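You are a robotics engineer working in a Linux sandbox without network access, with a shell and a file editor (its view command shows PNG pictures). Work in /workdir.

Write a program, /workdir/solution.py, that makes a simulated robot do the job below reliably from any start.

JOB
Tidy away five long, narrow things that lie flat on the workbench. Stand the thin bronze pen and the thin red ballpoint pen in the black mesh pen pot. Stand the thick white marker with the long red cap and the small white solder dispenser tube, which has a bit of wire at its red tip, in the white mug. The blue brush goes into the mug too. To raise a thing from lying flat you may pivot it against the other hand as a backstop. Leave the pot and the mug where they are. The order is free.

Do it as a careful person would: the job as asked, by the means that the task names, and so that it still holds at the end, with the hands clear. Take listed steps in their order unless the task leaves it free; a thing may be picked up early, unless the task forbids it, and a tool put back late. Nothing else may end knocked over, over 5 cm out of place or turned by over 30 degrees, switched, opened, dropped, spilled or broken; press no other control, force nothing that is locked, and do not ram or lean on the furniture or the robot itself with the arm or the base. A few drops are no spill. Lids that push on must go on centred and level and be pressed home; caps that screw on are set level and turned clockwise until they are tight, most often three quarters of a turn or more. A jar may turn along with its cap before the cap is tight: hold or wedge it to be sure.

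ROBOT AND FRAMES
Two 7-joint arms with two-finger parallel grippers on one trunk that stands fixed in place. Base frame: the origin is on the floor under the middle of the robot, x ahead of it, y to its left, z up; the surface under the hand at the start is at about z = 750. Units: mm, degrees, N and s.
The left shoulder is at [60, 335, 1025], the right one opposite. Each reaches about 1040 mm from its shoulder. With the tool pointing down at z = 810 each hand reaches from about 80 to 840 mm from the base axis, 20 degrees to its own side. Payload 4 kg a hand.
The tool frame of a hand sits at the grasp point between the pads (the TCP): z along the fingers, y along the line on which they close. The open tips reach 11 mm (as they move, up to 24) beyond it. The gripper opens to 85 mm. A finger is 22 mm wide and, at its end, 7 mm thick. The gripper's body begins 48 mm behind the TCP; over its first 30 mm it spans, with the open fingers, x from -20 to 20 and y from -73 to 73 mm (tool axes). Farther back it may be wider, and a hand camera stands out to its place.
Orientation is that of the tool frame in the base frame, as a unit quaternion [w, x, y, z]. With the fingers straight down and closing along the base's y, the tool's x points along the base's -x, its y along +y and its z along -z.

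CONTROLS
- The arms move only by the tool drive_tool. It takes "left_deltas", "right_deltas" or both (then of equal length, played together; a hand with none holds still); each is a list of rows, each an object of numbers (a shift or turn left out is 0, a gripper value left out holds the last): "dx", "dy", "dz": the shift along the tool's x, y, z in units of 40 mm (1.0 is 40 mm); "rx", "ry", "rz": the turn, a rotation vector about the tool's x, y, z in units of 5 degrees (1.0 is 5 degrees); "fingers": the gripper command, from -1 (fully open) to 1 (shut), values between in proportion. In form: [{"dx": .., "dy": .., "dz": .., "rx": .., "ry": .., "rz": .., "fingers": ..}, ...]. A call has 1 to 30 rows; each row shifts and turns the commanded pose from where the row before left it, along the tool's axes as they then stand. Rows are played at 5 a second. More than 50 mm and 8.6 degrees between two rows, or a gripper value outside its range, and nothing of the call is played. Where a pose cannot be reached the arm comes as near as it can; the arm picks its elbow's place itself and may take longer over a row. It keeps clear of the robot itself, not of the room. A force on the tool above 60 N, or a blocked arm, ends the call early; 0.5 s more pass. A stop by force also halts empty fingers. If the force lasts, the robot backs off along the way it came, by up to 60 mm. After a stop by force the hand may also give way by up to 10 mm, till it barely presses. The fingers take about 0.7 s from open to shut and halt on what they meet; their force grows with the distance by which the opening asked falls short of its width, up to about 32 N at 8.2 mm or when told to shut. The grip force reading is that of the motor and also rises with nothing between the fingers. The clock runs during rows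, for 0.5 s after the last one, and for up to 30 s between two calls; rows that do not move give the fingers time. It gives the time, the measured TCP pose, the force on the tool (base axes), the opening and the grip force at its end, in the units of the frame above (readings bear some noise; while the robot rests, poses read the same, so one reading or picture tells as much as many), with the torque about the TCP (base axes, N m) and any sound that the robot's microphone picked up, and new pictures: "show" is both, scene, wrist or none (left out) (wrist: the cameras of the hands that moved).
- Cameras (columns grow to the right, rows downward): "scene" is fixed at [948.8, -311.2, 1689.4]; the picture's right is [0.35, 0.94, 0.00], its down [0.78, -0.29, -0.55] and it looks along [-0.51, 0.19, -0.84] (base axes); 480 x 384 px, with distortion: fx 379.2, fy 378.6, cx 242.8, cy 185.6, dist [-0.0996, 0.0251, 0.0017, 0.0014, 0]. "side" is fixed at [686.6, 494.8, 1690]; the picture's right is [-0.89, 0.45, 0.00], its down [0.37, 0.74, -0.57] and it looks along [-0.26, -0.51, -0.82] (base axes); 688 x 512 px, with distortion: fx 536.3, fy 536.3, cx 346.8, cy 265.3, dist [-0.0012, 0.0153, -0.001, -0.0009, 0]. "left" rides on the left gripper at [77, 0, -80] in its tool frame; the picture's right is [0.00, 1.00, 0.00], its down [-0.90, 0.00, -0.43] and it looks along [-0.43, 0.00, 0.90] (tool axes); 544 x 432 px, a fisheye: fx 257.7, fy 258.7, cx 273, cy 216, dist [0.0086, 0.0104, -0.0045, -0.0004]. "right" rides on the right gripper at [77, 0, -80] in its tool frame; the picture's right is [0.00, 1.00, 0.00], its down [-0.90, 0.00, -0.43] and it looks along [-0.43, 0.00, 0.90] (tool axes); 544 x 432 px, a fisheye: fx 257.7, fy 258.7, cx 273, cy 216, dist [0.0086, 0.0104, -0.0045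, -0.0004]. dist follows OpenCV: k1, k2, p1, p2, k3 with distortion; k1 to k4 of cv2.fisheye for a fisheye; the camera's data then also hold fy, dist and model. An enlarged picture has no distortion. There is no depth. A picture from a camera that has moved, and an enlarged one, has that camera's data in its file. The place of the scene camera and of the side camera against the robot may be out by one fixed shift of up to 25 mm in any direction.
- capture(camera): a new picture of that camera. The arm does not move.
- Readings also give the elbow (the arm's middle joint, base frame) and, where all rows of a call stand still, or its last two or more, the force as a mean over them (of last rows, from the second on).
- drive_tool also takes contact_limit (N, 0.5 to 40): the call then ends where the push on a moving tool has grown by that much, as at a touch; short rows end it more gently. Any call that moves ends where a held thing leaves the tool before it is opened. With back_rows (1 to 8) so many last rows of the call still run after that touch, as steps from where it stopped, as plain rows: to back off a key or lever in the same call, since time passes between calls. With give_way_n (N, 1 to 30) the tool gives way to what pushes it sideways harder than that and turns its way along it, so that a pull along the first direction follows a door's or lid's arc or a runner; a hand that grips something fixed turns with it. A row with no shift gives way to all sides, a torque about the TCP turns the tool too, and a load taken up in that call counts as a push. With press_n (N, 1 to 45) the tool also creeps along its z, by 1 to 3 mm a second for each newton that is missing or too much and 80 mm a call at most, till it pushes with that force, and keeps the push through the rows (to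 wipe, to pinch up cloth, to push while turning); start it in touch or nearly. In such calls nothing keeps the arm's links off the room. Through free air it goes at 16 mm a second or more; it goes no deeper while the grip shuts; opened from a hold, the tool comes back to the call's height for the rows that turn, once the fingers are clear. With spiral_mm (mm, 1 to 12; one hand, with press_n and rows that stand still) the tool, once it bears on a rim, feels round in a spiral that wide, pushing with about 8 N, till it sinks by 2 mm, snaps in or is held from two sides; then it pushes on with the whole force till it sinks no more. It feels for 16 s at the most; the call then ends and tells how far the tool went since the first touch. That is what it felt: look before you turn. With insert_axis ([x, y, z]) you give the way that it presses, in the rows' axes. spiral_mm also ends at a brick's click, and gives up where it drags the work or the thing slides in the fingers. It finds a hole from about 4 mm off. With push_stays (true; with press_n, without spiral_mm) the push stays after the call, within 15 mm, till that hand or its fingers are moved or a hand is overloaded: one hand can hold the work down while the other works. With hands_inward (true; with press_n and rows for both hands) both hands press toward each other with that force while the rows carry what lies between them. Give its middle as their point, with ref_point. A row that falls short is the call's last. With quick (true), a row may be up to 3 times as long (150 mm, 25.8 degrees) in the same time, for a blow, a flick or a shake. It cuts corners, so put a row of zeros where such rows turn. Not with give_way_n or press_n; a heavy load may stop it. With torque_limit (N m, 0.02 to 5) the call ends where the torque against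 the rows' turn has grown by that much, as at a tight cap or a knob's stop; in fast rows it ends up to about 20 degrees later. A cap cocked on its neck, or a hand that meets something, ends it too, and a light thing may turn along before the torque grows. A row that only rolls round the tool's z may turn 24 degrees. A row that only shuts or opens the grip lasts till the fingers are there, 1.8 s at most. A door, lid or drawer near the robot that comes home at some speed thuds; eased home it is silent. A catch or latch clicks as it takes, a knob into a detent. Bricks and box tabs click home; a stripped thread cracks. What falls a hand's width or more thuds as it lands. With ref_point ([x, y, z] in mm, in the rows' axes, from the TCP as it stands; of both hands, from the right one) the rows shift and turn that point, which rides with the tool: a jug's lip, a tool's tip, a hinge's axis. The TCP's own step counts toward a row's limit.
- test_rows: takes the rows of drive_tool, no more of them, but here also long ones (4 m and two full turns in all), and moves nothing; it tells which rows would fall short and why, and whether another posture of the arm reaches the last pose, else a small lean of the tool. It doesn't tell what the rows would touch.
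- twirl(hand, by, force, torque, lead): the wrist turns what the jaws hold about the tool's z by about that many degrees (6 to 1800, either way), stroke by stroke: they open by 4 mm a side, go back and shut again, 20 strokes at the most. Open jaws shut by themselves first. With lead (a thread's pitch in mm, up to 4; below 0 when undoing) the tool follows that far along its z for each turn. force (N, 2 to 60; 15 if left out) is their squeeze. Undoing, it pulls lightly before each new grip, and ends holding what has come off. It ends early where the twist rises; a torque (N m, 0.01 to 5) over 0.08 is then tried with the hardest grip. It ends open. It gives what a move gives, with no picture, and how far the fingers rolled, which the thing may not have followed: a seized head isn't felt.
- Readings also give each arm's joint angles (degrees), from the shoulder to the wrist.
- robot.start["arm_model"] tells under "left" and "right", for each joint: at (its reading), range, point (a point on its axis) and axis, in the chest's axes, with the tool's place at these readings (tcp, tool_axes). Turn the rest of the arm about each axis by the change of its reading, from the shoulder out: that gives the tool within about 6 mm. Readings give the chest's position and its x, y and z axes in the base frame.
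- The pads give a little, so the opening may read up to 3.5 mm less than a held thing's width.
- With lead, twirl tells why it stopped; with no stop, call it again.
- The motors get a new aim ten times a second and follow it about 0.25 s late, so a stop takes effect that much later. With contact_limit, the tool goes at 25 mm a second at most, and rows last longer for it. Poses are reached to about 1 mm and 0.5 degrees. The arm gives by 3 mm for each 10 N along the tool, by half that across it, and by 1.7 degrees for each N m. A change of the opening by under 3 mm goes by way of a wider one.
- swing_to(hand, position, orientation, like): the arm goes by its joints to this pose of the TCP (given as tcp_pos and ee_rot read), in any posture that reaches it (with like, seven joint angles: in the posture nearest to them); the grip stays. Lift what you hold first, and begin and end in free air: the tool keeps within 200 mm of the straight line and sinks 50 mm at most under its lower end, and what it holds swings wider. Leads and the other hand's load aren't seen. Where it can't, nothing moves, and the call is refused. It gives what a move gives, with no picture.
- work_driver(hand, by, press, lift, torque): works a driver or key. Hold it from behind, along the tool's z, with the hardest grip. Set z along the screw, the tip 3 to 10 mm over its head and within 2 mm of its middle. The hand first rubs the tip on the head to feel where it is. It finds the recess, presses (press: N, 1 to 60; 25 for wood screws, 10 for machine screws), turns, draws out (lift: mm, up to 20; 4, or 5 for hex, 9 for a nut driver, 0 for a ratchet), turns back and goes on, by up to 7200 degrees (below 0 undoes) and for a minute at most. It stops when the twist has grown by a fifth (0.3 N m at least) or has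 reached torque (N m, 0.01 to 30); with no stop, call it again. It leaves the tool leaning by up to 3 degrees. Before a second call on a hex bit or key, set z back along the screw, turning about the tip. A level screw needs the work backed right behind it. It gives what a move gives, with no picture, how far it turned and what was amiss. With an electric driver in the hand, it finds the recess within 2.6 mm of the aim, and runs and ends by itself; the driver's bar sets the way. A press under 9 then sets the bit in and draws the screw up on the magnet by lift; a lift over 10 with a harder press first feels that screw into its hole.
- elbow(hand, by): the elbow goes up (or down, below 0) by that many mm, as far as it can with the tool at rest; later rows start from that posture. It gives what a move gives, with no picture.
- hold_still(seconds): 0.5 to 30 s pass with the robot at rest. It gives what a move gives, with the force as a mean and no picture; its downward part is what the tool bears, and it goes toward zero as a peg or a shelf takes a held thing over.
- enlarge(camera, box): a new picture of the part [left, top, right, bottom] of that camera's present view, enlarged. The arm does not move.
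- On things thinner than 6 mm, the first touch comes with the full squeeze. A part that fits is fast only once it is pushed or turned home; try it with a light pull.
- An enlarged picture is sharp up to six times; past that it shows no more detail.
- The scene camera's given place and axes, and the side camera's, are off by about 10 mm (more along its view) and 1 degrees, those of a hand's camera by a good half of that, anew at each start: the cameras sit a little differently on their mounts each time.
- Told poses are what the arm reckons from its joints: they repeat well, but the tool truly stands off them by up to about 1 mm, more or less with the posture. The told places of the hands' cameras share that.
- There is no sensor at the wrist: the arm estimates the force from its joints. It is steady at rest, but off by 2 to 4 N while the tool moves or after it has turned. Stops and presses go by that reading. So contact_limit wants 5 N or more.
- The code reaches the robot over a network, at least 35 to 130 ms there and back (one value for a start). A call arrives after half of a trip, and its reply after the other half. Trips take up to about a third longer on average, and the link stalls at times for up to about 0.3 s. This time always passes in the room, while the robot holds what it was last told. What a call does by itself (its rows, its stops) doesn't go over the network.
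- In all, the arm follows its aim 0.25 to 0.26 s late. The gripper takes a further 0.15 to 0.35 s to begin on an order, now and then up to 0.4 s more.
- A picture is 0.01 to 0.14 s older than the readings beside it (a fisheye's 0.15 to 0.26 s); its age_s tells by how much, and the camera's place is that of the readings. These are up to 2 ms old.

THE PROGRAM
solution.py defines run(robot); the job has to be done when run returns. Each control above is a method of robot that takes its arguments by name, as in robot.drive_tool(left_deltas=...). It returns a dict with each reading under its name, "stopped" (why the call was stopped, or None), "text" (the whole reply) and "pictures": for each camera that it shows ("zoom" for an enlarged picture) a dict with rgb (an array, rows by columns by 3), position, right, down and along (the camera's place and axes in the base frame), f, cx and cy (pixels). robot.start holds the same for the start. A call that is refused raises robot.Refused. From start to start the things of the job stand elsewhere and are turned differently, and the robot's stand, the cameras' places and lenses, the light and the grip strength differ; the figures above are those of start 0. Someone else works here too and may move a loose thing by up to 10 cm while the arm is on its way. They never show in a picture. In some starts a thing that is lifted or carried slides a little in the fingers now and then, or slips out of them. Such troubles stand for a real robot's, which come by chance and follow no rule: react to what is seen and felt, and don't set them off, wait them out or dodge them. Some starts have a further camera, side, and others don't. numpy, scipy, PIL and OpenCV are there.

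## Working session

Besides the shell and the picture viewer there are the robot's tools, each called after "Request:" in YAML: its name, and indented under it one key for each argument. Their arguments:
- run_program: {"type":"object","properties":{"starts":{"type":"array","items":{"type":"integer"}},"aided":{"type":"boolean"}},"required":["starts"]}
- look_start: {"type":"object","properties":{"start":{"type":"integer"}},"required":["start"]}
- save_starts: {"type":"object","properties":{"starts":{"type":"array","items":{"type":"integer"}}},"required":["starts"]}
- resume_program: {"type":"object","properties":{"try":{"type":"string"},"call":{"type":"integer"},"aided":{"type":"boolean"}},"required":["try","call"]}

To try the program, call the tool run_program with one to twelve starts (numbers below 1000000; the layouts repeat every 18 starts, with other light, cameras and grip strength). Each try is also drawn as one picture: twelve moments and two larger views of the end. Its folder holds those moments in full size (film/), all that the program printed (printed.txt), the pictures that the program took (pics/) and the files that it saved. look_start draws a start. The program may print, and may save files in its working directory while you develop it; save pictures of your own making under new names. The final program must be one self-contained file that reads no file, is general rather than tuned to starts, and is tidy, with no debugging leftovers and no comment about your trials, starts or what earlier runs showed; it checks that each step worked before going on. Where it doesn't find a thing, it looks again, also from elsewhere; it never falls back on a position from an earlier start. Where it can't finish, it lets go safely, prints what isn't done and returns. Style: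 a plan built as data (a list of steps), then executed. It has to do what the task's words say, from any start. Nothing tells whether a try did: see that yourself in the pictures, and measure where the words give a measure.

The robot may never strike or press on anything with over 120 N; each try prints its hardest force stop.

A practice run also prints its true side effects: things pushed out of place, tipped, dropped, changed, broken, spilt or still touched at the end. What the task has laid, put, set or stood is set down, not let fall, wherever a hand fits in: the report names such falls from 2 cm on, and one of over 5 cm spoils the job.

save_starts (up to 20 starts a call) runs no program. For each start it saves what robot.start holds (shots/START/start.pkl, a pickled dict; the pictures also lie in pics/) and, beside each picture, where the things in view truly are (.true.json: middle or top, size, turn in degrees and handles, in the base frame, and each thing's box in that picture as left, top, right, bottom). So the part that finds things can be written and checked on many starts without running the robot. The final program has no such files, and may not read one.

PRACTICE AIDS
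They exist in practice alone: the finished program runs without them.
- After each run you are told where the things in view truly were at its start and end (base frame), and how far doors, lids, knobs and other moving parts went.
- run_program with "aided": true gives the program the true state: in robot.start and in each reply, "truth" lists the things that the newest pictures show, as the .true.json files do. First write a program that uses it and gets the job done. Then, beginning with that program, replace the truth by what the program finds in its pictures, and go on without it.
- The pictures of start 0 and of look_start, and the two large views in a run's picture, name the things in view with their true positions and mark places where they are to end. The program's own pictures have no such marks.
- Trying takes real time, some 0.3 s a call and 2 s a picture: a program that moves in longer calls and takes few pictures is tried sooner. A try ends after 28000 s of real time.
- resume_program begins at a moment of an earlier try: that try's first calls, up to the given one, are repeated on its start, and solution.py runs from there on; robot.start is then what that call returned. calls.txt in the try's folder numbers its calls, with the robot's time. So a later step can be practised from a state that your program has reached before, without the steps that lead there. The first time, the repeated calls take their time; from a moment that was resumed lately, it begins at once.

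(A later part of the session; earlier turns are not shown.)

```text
truly, at the end (base frame, mm): bronze pen middle [713.0, -430.0, 755.0], turned -43.0 degrees; pen pot middle [563.0, 40.0, 799.0], turned 78.0 degrees; pen middle [375.0, 60.0, 755.0], turned -90.0 degrees; antistatic brush middle [405.0, -124.0, 818.0], turned -126.0 degrees; mug middle [436.0, -132.0, 799.0], turned -54.0 degrees; marker pen middle [426.0, -127.0, 821.0], turned -121.0 degrees; solder wire dispenser middle [410.0, -134.0, 819.0], turned 155.0 degrees; leather desk pad middle [525.0, -138.0, 751.0], turned -179.0 degrees; red test probe middle [431.0, -280.0, 756.0], turned -87.0 degrees; black test probe middle [460.0, -267.0, 756.0], turned -85.0 degrees; blue hook-up wire middle [513.0, -284.0, 782.0]; red hook-up wire middle [518.0, -286.0, 784.0]; black hook-up wire middle [520.0, -287.0, 781.0]; debug adapter middle [566.0, -213.0, 766.0], turned -180.0 degrees; orange hook-up wire middle [525.0, -288.0, 778.0]; teal hook-up wire middle [528.0, -289.0, 775.0]
truly, parts that move: needle post one turns from 0 (shut) to 9 (open) degrees: 0 at the start, 0 to 0 on the way, 0 at the end; ribbon cable turns from 0 (shut) to 80 (open) degrees: 0.1 at the start, 0.1 to 0.1 on the way, 0.1 at the end; ribbon cable turns from 0 (shut) to 80 (open) degrees: -0.1 at the start, -0.1 to -0.1 on the way, -0.1 at the end; ribbon cable turns from 0 (shut) to 80 (open) degrees: -0.2 at the start, -0.2 to -0.2 on the way, -0.2 at the end; ribbon cable turns from 0 (shut) to 80 (open) degrees: -0 at the start, -0 to -0 on the way, -0 at the end; ribbon cable turns from 0 (shut) to 80 (open) degrees: -0 at the start, -0 to -0 on the way, -0 at the end; ribbon cable turns from 0 (shut) to 80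 (open) degrees: 0 at the start, 0 to 0 on the way, 0 at the end; ribbon cable turns from 0 (shut) to 80 (open) degrees: 0 at the start, 0 to 0 on the way, 0 at the end

start 107: the program ran to its end; ended at 672 s after 306 calls; force stops 0; side effects: none; picture: runs/016_start107/film.png
truly, at the start (base frame, mm): bronze pen middle [713.0, -480.0, 755.0], turned -43.0 degrees; pen pot middle [555.0, 4.0, 799.0], turned 133.0 degrees; pen middle [402.0, 20.0, 755.0], turned -12.0 degrees; antistatic brush middle [570.0, 402.0, 756.0], turned -110.0 degrees; mug middle [445.0, -121.0, 799.0], turned -8.0 degrees; marker pen middle [383.0, 253.0, 759.0], turned -3.0 degrees; solder wire dispenser middle [498.0, 90.0, 758.0], turned -90.0 degrees; leather desk pad middle [524.0, -188.0, 751.0], turned -179.0 degrees; blue hook-up wire middle [513.0, -334.0, 782.0]; red hook-up wire middle [518.0, -336.0, 784.0]; black hook-up wire middle [520.0, -337.0, 781.0]; debug adapter middle [566.0, -263.0, 766.0], turned 180.0 degrees; orange hook-up wire middle [525.0, -338.0, 778.0]; black test probe middle [460.0, -317.0, 756.0], turned -85.0 degrees; teal hook-up wire middle [528.0, -339.0, 775.0]; red test probe middle [431.0, -330.0, 756.0], turned -87.0 degrees
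truly, at the end (base frame, mm): bronze pen middle [564.0, -7.0, 814.0], turned 134.0 degrees; pen pot middle [555.0, 3.0, 799.0], turned 133.0 degrees; pen middle [558.0, -19.0, 822.0], turned -82.0 degrees; antistatic brush middle [426.0, -109.0, 828.0], turned 4.0 degrees; mug middle [445.0, -121.0, 799.0], turned -8.0 degrees; marker pen middle [449.0, -109.0, 827.0], turned -12.0 degrees; solder wire dispenser middle [410.0, -133.0, 820.0], turned 157.0 degrees; probe needle seven middle [417.0, -541.0, 789.0], slid to -0.0 (shut 0.0, open 12.0); probe needle six middle [433.0, -545.0, 790.0], slid to -0.0 (shut 0.0, open 12.0); probe needle five middle [441.0, -544.0, 789.0], slid to -0.0 (shut 0.0, open 12.0); needle post seven middle [431.0, -504.0, 787.0], turned to 0.0 degrees (shut 0.0, open 25.0); needle post six middle [445.0, -505.0, 787.0], turned to 0.0 degrees (shut 0.0, open 25.0); probe needle three middle [470.0, -556.0, 790.0], slid to 0.0 (shut 0.0, open 4.0); test lead clip middle [486.0, -565.0, 797.0], turned 176.0 degrees; red test lead middle [402.0, -676.0, 759.0]; needle post five middle [459.0, -506.0, 787.0], turned to 0.0 degrees (shut 0.0, open 25.0)
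truly, parts that move: ribbon cable turns from 0 (shut) to 80 (open) degrees: 0.1 at the start, 0.1 to 0.2 on the way, 0.2 at the end; ribbon cable turns from 0 (shut) to 80 (open) degrees: -0.1 at the start, -0.1 to -0.1 on the way, -0.1 at the end; ribbon cable turns from 0 (shut) to 80 (open) degrees: -0 at the start, -0 to -0 on the way, 0 at the end; ribbon cable turns from 0 (shut) to 80 (open) degrees: -0.2 at the start, -0.2 to -0.2 on the way, -0.2 at the end; ribbon cable turns from 0 (shut) to 80 (open) degrees: 0 at the start, 0 to 0 on the way, -0 at the end; ribbon cable turns from 0 (shut) to 80 (open) degrees: -0 at the start, -0 to -0 on the way, 0 at the end; ribbon cable turns from 0 (shut) to 80 (open) degrees: 0 at the start, 0 to 0 on the way, 0 at the end; probe needle seven slides from 0 (shut) to 12 (open) mm: -0 at the start, -0 to -0 on the way, -0 at the end
Done: the marker stands in the mug.
Done: the brush stands in the mug.
Done: the solder tube stands in the mug.
Done: the red pen stands in the pot.
Done: the bronze pen stands in the pot.

start 113: the program ran to its end; ended at 798 s after 376 calls; force stops 0; side effects: none; picture: runs/016_start113/film.png
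truly, at the start (base frame, mm): bronze pen middle [713.0, -430.0, 755.0], turned -43.0 degrees; pen pot middle [512.0, 45.0, 799.0], turned 70.0 degrees; pen middle [381.0, 18.0, 755.0], turned -33.0 degrees; antistatic brush middle [533.0, 269.0, 756.0], turned -4.0 degrees; mug middle [488.0, -119.0, 799.0], turned -1.0 degrees; marker pen middle [387.0, 300.0, 759.0], turned -79.0 degrees; solder wire dispenser middle [498.0, 140.0, 758.0], turned -90.0 degrees; red hook-up wire middle [518.0, -286.0, 784.0]; blue hook-up wire middle [513.0, -284.0, 782.0]; black hook-up wire middle [520.0, -287.0, 781.0]; orange hook-up wire middle [525.0, -288.0, 778.0]; teal hook-up wire middle [528.0, -289.0, 775.0]; black test probe middle [460.0, -267.0, 756.0], turned -85.0 degrees; leather desk pad middle [524.0, -138.0, 751.0], turned -179.0 degrees; debug adapter middle [566.0, -213.0, 766.0], turned 180.0 degrees; red test probe middle [431.0, -280.0, 756.0], turned -87.0 degrees
truly, at the end (base frame, mm): bronze pen middle [516.0, 49.0, 809.0], turned -111.0 degrees; pen pot middle [513.0, 45.0, 799.0], turned 70.0 degrees; pen middle [524.0, 30.0, 818.0], turned -41.0 degrees; antistatic brush middle [479.0, -123.0, 829.0], turned -129.0 degrees; mug middle [488.0, -119.0, 799.0], turned -1.0 degrees; marker pen middle [458.0, -138.0, 827.0], turned -126.0 degrees; solder wire dispenser middle [486.0, -135.0, 820.0], turned -115.0 degrees; probe needle seven middle [417.0, -491.0, 789.0], slid to -0.0 (shut 0.0, open 12.0); probe needle six middle [433.0, -495.0, 790.0], slid to -0.0 (shut 0.0, open 12.0); red test lead middle [402.0, -626.0, 759.0]; probe needle five middle [441.0, -494.0, 789.0], slid to -0.0 (shut 0.0, open 12.0); probe needle three middle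 [470.0, -506.0, 790.0], slid to 0.0 (shut 0.0, open 4.0); needle post seven middle [431.0, -454.0, 787.0], turned to 0.0 degrees (shut 0.0, open 25.0); test lead clip middle [486.0, -515.0, 797.0], turned 176.0 degrees; needle post six middle [445.0, -455.0, 787.0], turned to 0.0 degrees (shut 0.0, open 25.0); probe needle two middle [488.0, -506.0, 790.0], slid to 0.0 (shut 0.0, open 4.0)
truly, parts that move: ribbon cable turns from 0 (shut) to 80 (open) degrees: 0.1 at the start, 0.1 to 0.2 on the way, 0.2 at the end; needle post one turns from 0 (shut) to 9 (open) degrees: 0 at the start, 0 to 0 on the way, 0 at the end; ribbon cable turns from 0 (shut) to 80 (open) degrees: -0.1 at the start, -0.1 to -0.1 on the way, -0.1 at the end; ribbon cable turns from 0 (shut) to 80 (open) degrees: -0.2 at the start, -0.2 to -0.2 on the way, -0.2 at the end; ribbon cable turns from 0 (shut) to 80 (open) degrees: -0 at the start, -0 to -0 on the way, -0 at the end; ribbon cable turns from 0 (shut) to 80 (open) degrees: -0 at the start, -0 to -0 on the way, -0 at the end; ribbon cable turns from 0 (shut) to 80 (open) degrees: 0 at the start, 0 to 0 on the way, 0 at the end; ribbon cable turns from 0 (shut) to 80 (open) degrees: 0 at the start, 0 to 0 on the way, 0 at the end
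Trying again: the red pen is not in the fingers
Done: the marker stands in the mug.
Done: the brush stands in the mug.
Done: the solder tube stands in the mug.
Done: the red pen stands in the pot.
Done: the bronze pen stands in the pot.

start 108: the program did not end by itself; ended at 524 s after 263 calls; force stops 0; side effects: none; picture: runs/016_start108/film.png
truly, at the start (base frame, mm): bronze pen middle [663.0, -430.0, 755.0], turned -43.0 degrees; pen pot middle [517.0, 60.0, 799.0], turned 142.0 degrees; pen middle [330.0, 65.0, 755.0], turned 161.0 degrees; antistatic brush middle [360.0, 183.0, 756.0], turned -1.0 degrees; mug middle [379.0, -79.0, 799.0], turned 167.0 degrees; marker pen middle [350.0, 340.0, 759.0], turned -63.0 degrees; solder wire dispenser middle [448.0, 140.0, 758.0], turned -90.0 degrees; leather desk pad middle [474.0, -138.0, 751.0], turned -179.0 degrees; blue hook-up wire middle [463.0, -284.0, 782.0]; red hook-up wire middle [468.0, -286.0, 784.0]; black hook-up wire middle [470.0, -287.0, 781.0]; debug adapter middle [516.0, -213.0, 766.0], turned 180.0 degrees; black test probe middle [410.0, -267.0, 756.0], turned -85.0 degrees; orange hook-up wire middle [475.0, -288.0, 778.0]
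truly, at the end (base frame, mm): bronze pen middle [663.0, -430.0, 755.0], turned -43.0 degrees; pen pot middle [517.0, 60.0, 799.0], turned 142.0 degrees; pen middle [504.0, 46.0, 820.0], turned -148.0 degrees; antistatic brush middle [389.0, -64.0, 830.0], turned -119.0 degrees; mug middle [379.0, -79.0, 799.0], turned 167.0 degrees; marker pen middle [386.0, -83.0, 826.0], turned -147.0 degrees; solder wire dispenser middle [420.0, -78.0, 821.0], turned 3.0 degrees; cartridge fuse middle [595.0, 50.0, 753.0], turned -11.0 degrees; cartridge fuse middle [595.0, 100.0, 753.0], turned -11.0 degrees; usb stick middle [639.0, 9.0, 754.0], turned -110.0 degrees; rechargeable battery middle [700.0, 85.0, 760.0], turned 90.0 degrees; rechargeable battery middle [700.0, 45.0, 760.0], turned 90.0 degrees; rechargeable battery middle [700.0, 105.0, 760.0], turned 90.0 degrees; battery tray middle [700.0, 75.0, 754.0], turned 180.0 degrees; soldering iron cord middle [671.0, 262.0, 757.0]; leather desk pad middle [474.0, -138.0, 751.0], turned -179.0 degrees
truly, parts that move: ribbon cable turns from 0 (shut) to 80 (open) degrees: -0.2 at the start, -0.2 to -0.2 on the way, -0.2 at the end; ribbon cable turns from 0 (shut) to 80 (open) degrees: 0.1 at the start, 0.1 to 0.1 on the way, 0.1 at the end; ribbon cable turns from 0 (shut) to 80 (open) degrees: -0.1 at the start, -0.1 to -0.1 on the way, -0.1 at the end; ribbon cable turns from 0 (shut) to 80 (open) degrees: -0 at the start, -0 to -0 on the way, -0 at the end; ribbon cable turns from 0 (shut) to 80 (open) degrees: -0 at the start, -0 to -0 on the way, -0 at the end; ribbon cable turns from 0 (shut) to 80 (open) degrees: 0 at the start, 0 to 0 on the way, 0 at the end; ribbon cable turns from 0 (shut) to 80 (open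) degrees: 0 at the start, 0 to 0 on the way, 0 at the end; probe needle four slides from 0 (shut) to 12 (open) mm: 0 at the start, 0 to 0 on the way, 0 at the end
Trying again: the solder tube is not where it was

start 109: the program ran to its end; ended at 728 s after 340 calls; force stops 0; side effects: none; picture: runs/016_start109/film.png
truly, at the start (base frame, mm): bronze pen middle [713.0, -480.0, 755.0], turned -43.0 degrees; pen pot middle [463.0, -15.0, 799.0], turned 64.0 degrees; pen middle [351.0, -26.0, 755.0], turned 89.0 degrees; antistatic brush middle [479.0, 235.0, 756.0], turned -111.0 degrees; mug middle [517.0, -156.0, 799.0], turned -80.0 degrees; marker pen middle [377.0, 200.0, 759.0], turned -57.0 degrees; solder wire dispenser middle [498.0, 90.0, 758.0], turned -90.0 degrees; red hook-up wire middle [518.0, -336.0, 784.0]; blue hook-up wire middle [513.0, -334.0, 782.0]; black hook-up wire middle [520.0, -337.0, 781.0]; orange hook-up wire middle [525.0, -338.0, 778.0]; black test probe middle [460.0, -317.0, 756.0], turned -85.0 degrees; red test probe middle [431.0, -330.0, 756.0], turned -87.0 degrees; teal hook-up wire middle [528.0, -339.0, 775.0]; cartridge fuse middle [645.0, 50.0, 753.0], turned -11.0 degrees; leather desk pad middle [524.0, -188.0, 751.0], turned -179.0 degrees
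truly, at the end (base frame, mm): bronze pen middle [469.0, -16.0, 809.0], turned -36.0 degrees; pen pot middle [464.0, -15.0, 799.0], turned 64.0 degrees; pen middle [471.0, 8.0, 822.0], turned 76.0 degrees; antistatic brush middle [494.0, -149.0, 818.0], turned -113.0 degrees; mug middle [517.0, -156.0, 799.0], turned -80.0 degrees; marker pen middle [512.0, -142.0, 822.0], turned -120.0 degrees; solder wire dispenser middle [503.0, -158.0, 819.0], turned 171.0 degrees; probe needle seven middle [417.0, -541.0, 789.0], slid to -0.0 (shut 0.0, open 12.0); probe needle six middle [433.0, -545.0, 790.0], slid to -0.0 (shut 0.0, open 12.0); probe needle five middle [441.0, -544.0, 789.0], slid to -0.0 (shut 0.0, open 12.0); needle post seven middle [431.0, -504.0, 787.0], turned to 0.0 degrees (shut 0.0, open 25.0); needle post six middle [445.0, -505.0, 787.0], turned to 0.0 degrees (shut 0.0, open 25.0); probe needle three middle [470.0, -556.0, 790.0], slid to 0.0 (shut 0.0, open 4.0); test lead clip middle [486.0, -565.0, 797.0], turned 176.0 degrees; red test lead middle [402.0, -676.0, 759.0]; needle post five middle [459.0, -506.0, 787.0], turned to 0.0 degrees (shut 0.0, open 25.0)
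truly, parts that move: ribbon cable turns from 0 (shut) to 80 (open) degrees: 0.1 at the start, 0.1 to 0.2 on the way, 0.2 at the end; ribbon cable turns from 0 (shut) to 80 (open) degrees: -0.1 at the start, -0.1 to -0.1 on the way, -0.1 at the end; ribbon cable turns from 0 (shut) to 80 (open) degrees: -0 at the start, -0 to -0 on the way, -0 at the end; ribbon cable turns from 0 (shut) to 80 (open) degrees: -0.2 at the start, -0.2 to -0.2 on the way, -0.2 at the end; ribbon cable turns from 0 (shut) to 80 (open) degrees: 0 at the start, 0 to 0 on the way, 0 at the end; ribbon cable turns from 0 (shut) to 80 (open) degrees: -0 at the start, -0 to -0 on the way, -0 at the end; ribbon cable turns from 0 (shut) to 80 (open) degrees: 0 at the start, 0 to 0 on the way, 0 at the end; probe needle seven slides from 0 (shut) to 12 (open) mm: -0 at the start, -0 to -0 on the way, -0 at the end
Done: the marker stands in the mug.
Done: the brush stands in the mug.
Not sure: the solder tube was let go in the mug, but could not be seen there.
Done: the red pen stands in the pot.
Done: the bronze pen stands in the pot.

start 110: the program ran to its end; ended at 749 s after 342 calls; force stops 0; side effects: none; picture: runs/016_start110/film.png
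truly, at the start (base frame, mm): bronze pen middle [713.0, -430.0, 755.0], turned -43.0 degrees; pen pot middle [576.0, 39.0, 799.0], turned 7.0 degrees; pen middle [355.0, 73.0, 755.0], turned -78.0 degrees; antistatic brush middle [565.0, 235.0, 756.0], turned -46.0 degrees; mug middle [519.0, -89.0, 799.0], turned -85.0 degrees; marker pen middle [429.0, 255.0, 759.0], turned 125.0 degrees; solder wire dispenser middle [498.0, 140.0, 758.0], turned -90.0 degrees; probe needle seven middle [417.0, -491.0, 789.0], slid to -0.0 (shut 0.0, open 12.0); probe needle six middle [433.0, -495.0, 790.0], slid to -0.0 (shut 0.0, open 12.0); probe needle five middle [441.0, -494.0, 789.0], slid to -0.0 (shut 0.0, open 12.0); test lead clip middle [486.0, -515.0, 797.0], turned 176.0 degrees; needle post seven middle [431.0, -454.0, 787.0], turned to 0.0 degrees (shut 0.0, open 25.0); needle post six middle [445.0, -455.0, 787.0], turned to 0.0 degrees (shut 0.0, open 25.0); needle post five middle [459.0, -456.0, 787.0], turned to 0.0 degrees (shut 0.0, open 25.0); probe needle four middle [472.0, -454.0, 789.0], slid to 0.0 (shut 0.0, open 12.0); needle post four middle [474.0, -457.0, 787.0], turned to 0.0 degrees (shut 0.0, open 25.0)
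truly, at the end (base frame, mm): bronze pen middle [581.0, 44.0, 809.0], turned 134.0 degrees; pen pot middle [576.0, 39.0, 799.0], turned 7.0 degrees; pen middle [552.0, 35.0, 822.0], turned -169.0 degrees; antistatic brush middle [535.0, -68.0, 830.0], turned 126.0 degrees; mug middle [519.0, -89.0, 799.0], turned -85.0 degrees; marker pen middle [507.0, -75.0, 820.0], turned -122.0 degrees; solder wire dispenser middle [528.0, -91.0, 819.0], turned -111.0 degrees; probe needle seven middle [417.0, -491.0, 789.0], slid to -0.0 (shut 0.0, open 12.0); probe needle six middle [433.0, -495.0, 790.0], slid to -0.0 (shut 0.0, open 12.0); red test lead middle [402.0, -626.0, 759.0]; probe needle five middle [441.0, -494.0, 789.0], slid to -0.0 (shut 0.0, open 12.0); probe needle three middle [470.0, -506.0, 790.0], slid to 0.0 (shut 0.0, open 4.0); needle post seven middle [431.0, -454.0, 787.0], turned to 0.0 degrees (shut 0.0, open 25.0); test lead clip middle [486.0, -515.0, 797.0], turned 176.0 degrees; needle post six middle [445.0, -455.0, 787.0], turned to 0.0 degrees (shut 0.0, open 25.0); probe needle two middle [488.0, -506.0, 790.0], slid to 0.0 (shut 0.0, open 4.0)
truly, parts that move: probe needle seven slides from 0 (shut) to 12 (open) mm: -0 at the start, -0 to -0 on the way, -0 at the end; probe needle six slides from 0 (shut) to 12 (open) mm: -0 at the start, -0 to -0 on the way, -0 at the end; probe needle five slides from 0 (shut) to 12 (open) mm: -0 at the start, -0 to -0 on the way, -0 at the end; needle post seven turns from 0 (shut) to 25 (open) degrees: 0 at the start, 0 to 0 on the way, 0 at the end; needle post six turns from 0 (shut) to 25 (open) degrees: 0 at the start, 0 to 0 on the way, 0 at the end; needle post five turns from 0 (shut) to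 25 (open) degrees: 0 at the start, 0 to 0 on the way, 0 at the end; probe needle four slides from 0 (shut) to 12 (open) mm: 0 at the start, 0 to 0 on the way, 0 at the end; needle post four turns from 0 (shut) to 25 (open) degrees: 0 at the start, 0 to 0 on the way, 0 at the end
Trying again: the marker is not where it was
Done: the marker stands in the mug.
Done: the brush stands in the mug.
Done: the solder tube stands in the mug.
Done: the red pen stands in the pot.
Done: the bronze pen stands in the pot.

start 114: the program ran to its end; ended at 734 s after 303 calls; force stops 0; side effects: none; picture: runs/016_start114/film.png
truly, at the start (base frame, mm): bronze pen middle [713.0, -430.0, 755.0], turned -43.0 degrees; pen pot middle [456.0, 55.0, 799.0], turned 87.0 degrees; pen middle [357.0, 125.0, 755.0], turned 111.0 degrees; antistatic brush middle [597.0, 103.0, 756.0], turned 92.0 degrees; mug middle [446.0, -138.0, 799.0], turned -99.0 degrees; marker pen middle [363.0, 331.0, 759.0], turned 74.0 degrees; solder wire dispenser middle [498.0, 140.0, 758.0], turned -90.0 degrees; leather desk pad middle [524.0, -138.0, 751.0], turned -179.0 degrees; red hook-up wire middle [518.0, -286.0, 784.0]; blue hook-up wire middle [513.0, -284.0, 782.0]; black hook-up wire middle [520.0, -287.0, 781.0]; debug adapter middle [566.0, -213.0, 766.0], turned 180.0 degrees; orange hook-up wire middle [525.0, -288.0, 778.0]; ribbon cable middle [564.0, -237.0, 766.0], turned to -0.0 degrees (shut 0.0, open 80.0); black test probe middle [460.0, -267.0, 756.0], turned -85.0 degrees; teal hook-up wire middle [528.0, -289.0, 775.0]
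truly, at the end (base frame, mm): bronze pen middle [458.0, 45.0, 810.0], turned -18.0 degrees; pen pot middle [456.0, 55.0, 799.0], turned 87.0 degrees; pen middle [449.0, 53.0, 813.0], turned -145.0 degrees; antistatic brush middle [461.0, -106.0, 830.0], turned 112.0 degrees; mug middle [446.0, -138.0, 799.0], turned -99.0 degrees; marker pen middle [463.0, -125.0, 826.0], turned -29.0 degrees; solder wire dispenser middle [432.0, -135.0, 819.0], turned 158.0 degrees; probe needle seven middle [417.0, -491.0, 789.0], slid to -0.0 (shut 0.0, open 12.0); probe needle six middle [433.0, -495.0, 790.0], slid to -0.0 (shut 0.0, open 12.0); red test lead middle [402.0, -626.0, 759.0]; probe needle five middle [441.0, -494.0, 789.0], slid to -0.0 (shut 0.0, open 12.0); probe needle three middle [470.0, -506.0, 790.0], slid to 0.0 (shut 0.0, open 4.0); needle post seven middle [431.0, -454.0, 787.0], turned to 0.0 degrees (shut 0.0, open 25.0); test lead clip middle [486.0, -515.0, 797.0], turned 176.0 degrees; needle post six middle [445.0, -455.0, 787.0], turned to 0.0 degrees (shut 0.0, open 25.0); probe needle two middle [488.0, -506.0, 790.0], slid to 0.0 (shut 0.0, open 4.0)
truly, parts that move: ribbon cable turns from 0 (shut) to 80 (open) degrees: -0 at the start, -0.2 to -0 on the way, -0.2 at the end; needle point three turns from 0 (shut) to -6 (open) degrees: 0.2 at the start, 0.2 to 0.2 on the way, 0.2 at the end; ribbon cable turns from 0 (shut) to 80 (open) degrees: 0.1 at the start, 0.1 to 0.2 on the way, 0.2 at the end; ribbon cable turns from 0 (shut) to 80 (open) degrees: -0.1 at the start, -0.1 to -0.1 on the way, -0.1 at the end; needle post one turns from 0 (shut) to 9 (open) degrees: 0 at the start, 0 to 0 on the way, 0 at the end; ribbon cable turns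 from 0 (shut) to 80 (open) degrees: -0.2 at the start, -0.2 to -0.2 on the way, -0.2 at the end; ribbon cable turns from 0 (shut) to 80 (open) degrees: -0 at the start, -0 to -0 on the way, -0 at the end; ribbon cable turns from 0 (shut) to 80 (open) degrees: -0 at the start, -0 to -0 on the way, 0 at the end
Done: the marker stands in the mug.
Done: the brush stands in the mug.
Done: the solder tube stands in the mug.
Done: the red pen stands in the pot.
Done: the bronze pen stands in the pot.

start 115: the program ran to its end; ended at 627 s after 268 calls; force stops 0; side effects: none; picture: runs/016_start115/film.png
truly, at the start (base frame, mm): bronze pen middle [663.0, -430.0, 755.0], turned -43.0 degrees; pen pot middle [390.0, 59.0, 799.0], turned 36.0 degrees; pen middle [300.0, 106.0, 755.0], turned -98.0 degrees; antistatic brush middle [535.0, 468.0, 756.0], turned 77.0 degrees; mug middle [450.0, -79.0, 799.0], turned -174.0 degrees; marker pen middle [350.0, 282.0, 759.0], turned -136.0 degrees; solder wire dispenser middle [448.0, 140.0, 758.0], turned -90.0 degrees; soldering iron cord middle [671.0, 262.0, 757.0]; cartridge fuse middle [595.0, 100.0, 753.0], turned -11.0 degrees; cartridge fuse middle [595.0, 50.0, 753.0], turned -11.0 degrees; soldering iron middle [778.0, 360.0, 794.0], turned -90.0 degrees; fume extractor switch middle [803.0, 437.0, 883.0], turned to -12.0 degrees (shut -12.0, open 12.0); leather desk pad middle [474.0, -138.0, 751.0], turned -179.0 degrees; rechargeable battery middle [700.0, 105.0, 760.0], turned 90.0 degrees; rechargeable battery middle [700.0, 85.0, 760.0], turned 90.0 degrees; sensor board middle [670.0, 470.0, 756.0], turned -96.0 degrees
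truly, at the end (base frame, mm): bronze pen middle [378.0, 56.0, 812.0], turned 72.0 degrees; pen pot middle [389.0, 59.0, 799.0], turned 36.0 degrees; pen middle [367.0, 68.0, 822.0], turned -179.0 degrees; antistatic brush middle [450.0, -95.0, 823.0], turned 95.0 degrees; mug middle [450.0, -79.0, 799.0], turned -174.0 degrees; marker pen middle [468.0, -97.0, 827.0], turned -177.0 degrees; solder wire dispenser middle [466.0, -78.0, 821.0], turned 169.0 degrees; probe needle seven middle [367.0, -491.0, 789.0], slid to -0.0 (shut 0.0, open 12.0); probe needle six middle [383.0, -495.0, 790.0], slid to -0.0 (shut 0.0, open 12.0); probe needle five middle [391.0, -494.0, 789.0], slid to -0.0 (shut 0.0, open 12.0); red test lead middle [352.0, -626.0, 759.0]; test lead clip middle [436.0, -515.0, 797.0], turned 176.0 degrees; probe needle three middle [420.0, -506.0, 790.0], slid to 0.0 (shut 0.0, open 4.0); needle post seven middle [381.0, -454.0, 787.0], turned to 0.0 degrees (shut 0.0, open 25.0); probe needle two middle [438.0, -506.0, 790.0], slid to 0.0 (shut 0.0, open 4.0); needle post six middle [395.0, -455.0, 787.0], turned to 0.0 degrees (shut 0.0, open 25.0)
truly, parts that move: fume extractor switch turns from -12 (shut) to 12 (open) degrees: -12 at the start, -12 to -12 on the way, -12 at the end; ribbon cable turns from 0 (shut) to 80 (open) degrees: -0 at the start, -0.2 to -0 on the way, 0 at the end; ribbon cable turns from 0 (shut) to 80 (open) degrees: -0.2 at the start, -0.2 to -0.2 on the way, -0.2 at the end; ribbon cable turns from 0 (shut) to 80 (open) degrees: 0.1 at the start, 0.1 to 0.2 on the way, 0.2 at the end; ribbon cable turns from 0 (shut) to 80 (open) degrees: -0.1 at the start, -0.1 to -0.1 on the way, -0.1 at the end; ribbon cable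 turns from 0 (shut) to 80 (open) degrees: -0 at the start, -0 to -0 on the way, -0 at the end; ribbon cable turns from 0 (shut) to 80 (open) degrees: -0 at the start, -0 to -0 on the way, 0 at the end; ribbon cable turns from 0 (shut) to 80 (open) degrees: 0 at the start, 0 to 0 on the way, 0 at the end
Done: the marker stands in the mug.
Done: the brush stands in the mug.
Done: the solder tube stands in the mug.
Done: the red pen stands in the pot.
Done: the bronze pen stands in the pot.

start 116: the program ran to its end; ended at 669 s after 305 calls; force stops 0; side effects: none; picture: runs/016_start116/film.png
truly, at the start (base frame, mm): bronze pen middle [713.0, -430.0, 755.0], turned -43.0 degrees; pen pot middle [498.0, 21.0, 799.0], turned 6.0 degrees; pen middle [375.0, 60.0, 755.0], turned -90.0 degrees; antistatic brush middle [536.0, 460.0, 756.0], turned 20.0 degrees; mug middle [439.0, -144.0, 799.0], turned -21.0 degrees; marker pen middle [393.0, 341.0, 759.0], turned 43.0 degrees; solder wire dispenser middle [498.0, 140.0, 758.0], turned -90.0 degrees; leather desk pad middle [524.0, -138.0, 751.0], turned -179.0 degrees; debug adapter middle [566.0, -213.0, 766.0], turned 180.0 degrees; red hook-up wire middle [518.0, -286.0, 784.0]; blue hook-up wire middle [513.0, -284.0, 782.0]; black hook-up wire middle [520.0, -287.0, 781.0]; orange hook-up wire middle [525.0, -288.0, 778.0]; ribbon cable middle [564.0, -254.0, 768.0], turned to 0.0 degrees (shut 0.0, open 80.0); black test probe middle [460.0, -267.0, 756.0], turned -85.0 degrees; teal hook-up wire middle [528.0, -289.0, 775.0]
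truly, at the end (base frame, mm): bronze pen middle [513.0, 44.0, 819.0], turned -44.0 degrees; pen pot middle [498.0, 21.0, 799.0], turned 6.0 degrees; pen middle [511.0, 5.0, 821.0], turned -52.0 degrees; antistatic brush middle [404.0, -148.0, 826.0], turned -119.0 degrees; mug middle [439.0, -145.0, 799.0], turned -21.0 degrees; marker pen middle [425.0, -149.0, 821.0], turned -123.0 degrees; solder wire dispenser middle [405.0, -153.0, 820.0], turned 157.0 degrees; probe needle seven middle [417.0, -491.0, 789.0], slid to -0.0 (shut 0.0, open 12.0); probe needle six middle [433.0, -495.0, 790.0], slid to -0.0 (shut 0.0, open 12.0); red test lead middle [402.0, -626.0, 759.0]; probe needle five middle [441.0, -494.0, 789.0], slid to -0.0 (shut 0.0, open 12.0); probe needle three middle [470.0, -506.0, 790.0], slid to 0.0 (shut 0.0, open 4.0); needle post seven middle [431.0, -454.0, 787.0], turned to 0.0 degrees (shut 0.0, open 25.0); test lead clip middle [486.0, -515.0, 797.0], turned 176.0 degrees; needle post six middle [445.0, -455.0, 787.0], turned to 0.0 degrees (shut 0.0, open 25.0); probe needle two middle [488.0, -506.0, 790.0], slid to 0.0 (shut 0.0, open 4.0)
truly, parts that move: ribbon cable turns from 0 (shut) to 80 (open) degrees: 0 at the start, -0.2 to 0 on the way, 0 at the end; ribbon cable turns from 0 (shut) to 80 (open) degrees: 0.1 at the start, 0.1 to 0.2 on the way, 0.2 at the end; needle post one turns from 0 (shut) to 9 (open) degrees: 0 at the start, 0 to 0 on the way, 0 at the end; ribbon cable turns from 0 (shut) to 80 (open) degrees: -0.1 at the start, -0.1 to -0.1 on the way, -0.1 at the end; ribbon cable turns from 0 (shut) to 80 (open) degrees: -0.2 at the start, -0.2 to -0.2 on the way, -0.2 at the end; ribbon cable turns from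 0 (shut) to 80 (open) degrees: -0 at the start, -0 to -0 on the way, -0 at the end; ribbon cable turns from 0 (shut) to 80 (open) degrees: -0 at the start, -0 to -0 on the way, 0 at the end; ribbon cable turns from 0 (shut) to 80 (open) degrees: 0 at the start, 0 to 0 on the way, 0 at the end
Done: the marker stands in the mug.
Done: the brush stands in the mug.
Done: the solder tube stands in the mug.
Done: the red pen stands in the pot.
Done: the bronze pen stands in the pot.
```

```bash
cd /workdir; ls runs | tail -20; for s in 101 104 106 108; do echo == $s; ls runs/016_start$s; cat runs/016_start$s/printed.txt | tail -20; tail -5 runs/016_start$s/calls.txt | cut -c1-300; done
```

```text
014_start43
014_start44
015_start100
015_start102
015_start105
015_start111
015_start112
015_start117
016_start101
016_start103
016_start104
016_start106
016_start107
016_start108
016_start109
016_start110
016_start113
016_start114
016_start115
016_start116
== 101
calls.txt
film
film.png
pics
printed.txt
solution.py
Trying again: the solder tube is not where it was
Trying again: the brush is not in the fingers
254 510.1 s enlarge
255 511.8 s swing_to
256 512.9 s hold_still
257 513.0 s capture
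258 513.0 s enlarge
== 104
calls.txt
film
film.png
pics
printed.txt
solution.py
Trying again: the red pen is not in the fingers
242 521.4 s enlarge
243 523.4 s swing_to
244 524.9 s hold_still
245 525.4 s capture
246 526.0 s enlarge
== 106
calls.txt
film
film.png
pics
printed.txt
solution.py
155 302.9 s enlarge
156 304.4 s swing_to
157 305.5 s hold_still
158 305.6 s capture
159 305.7 s enlarge
== 108
calls.txt
film
film.png
pics
printed.txt
solution.py
Trying again: the solder tube is not where it was
259 521.4 s enlarge
260 522.9 s swing_to
261 523.9 s hold_still
262 524.0 s capture
263 524.0 s enlarge
```

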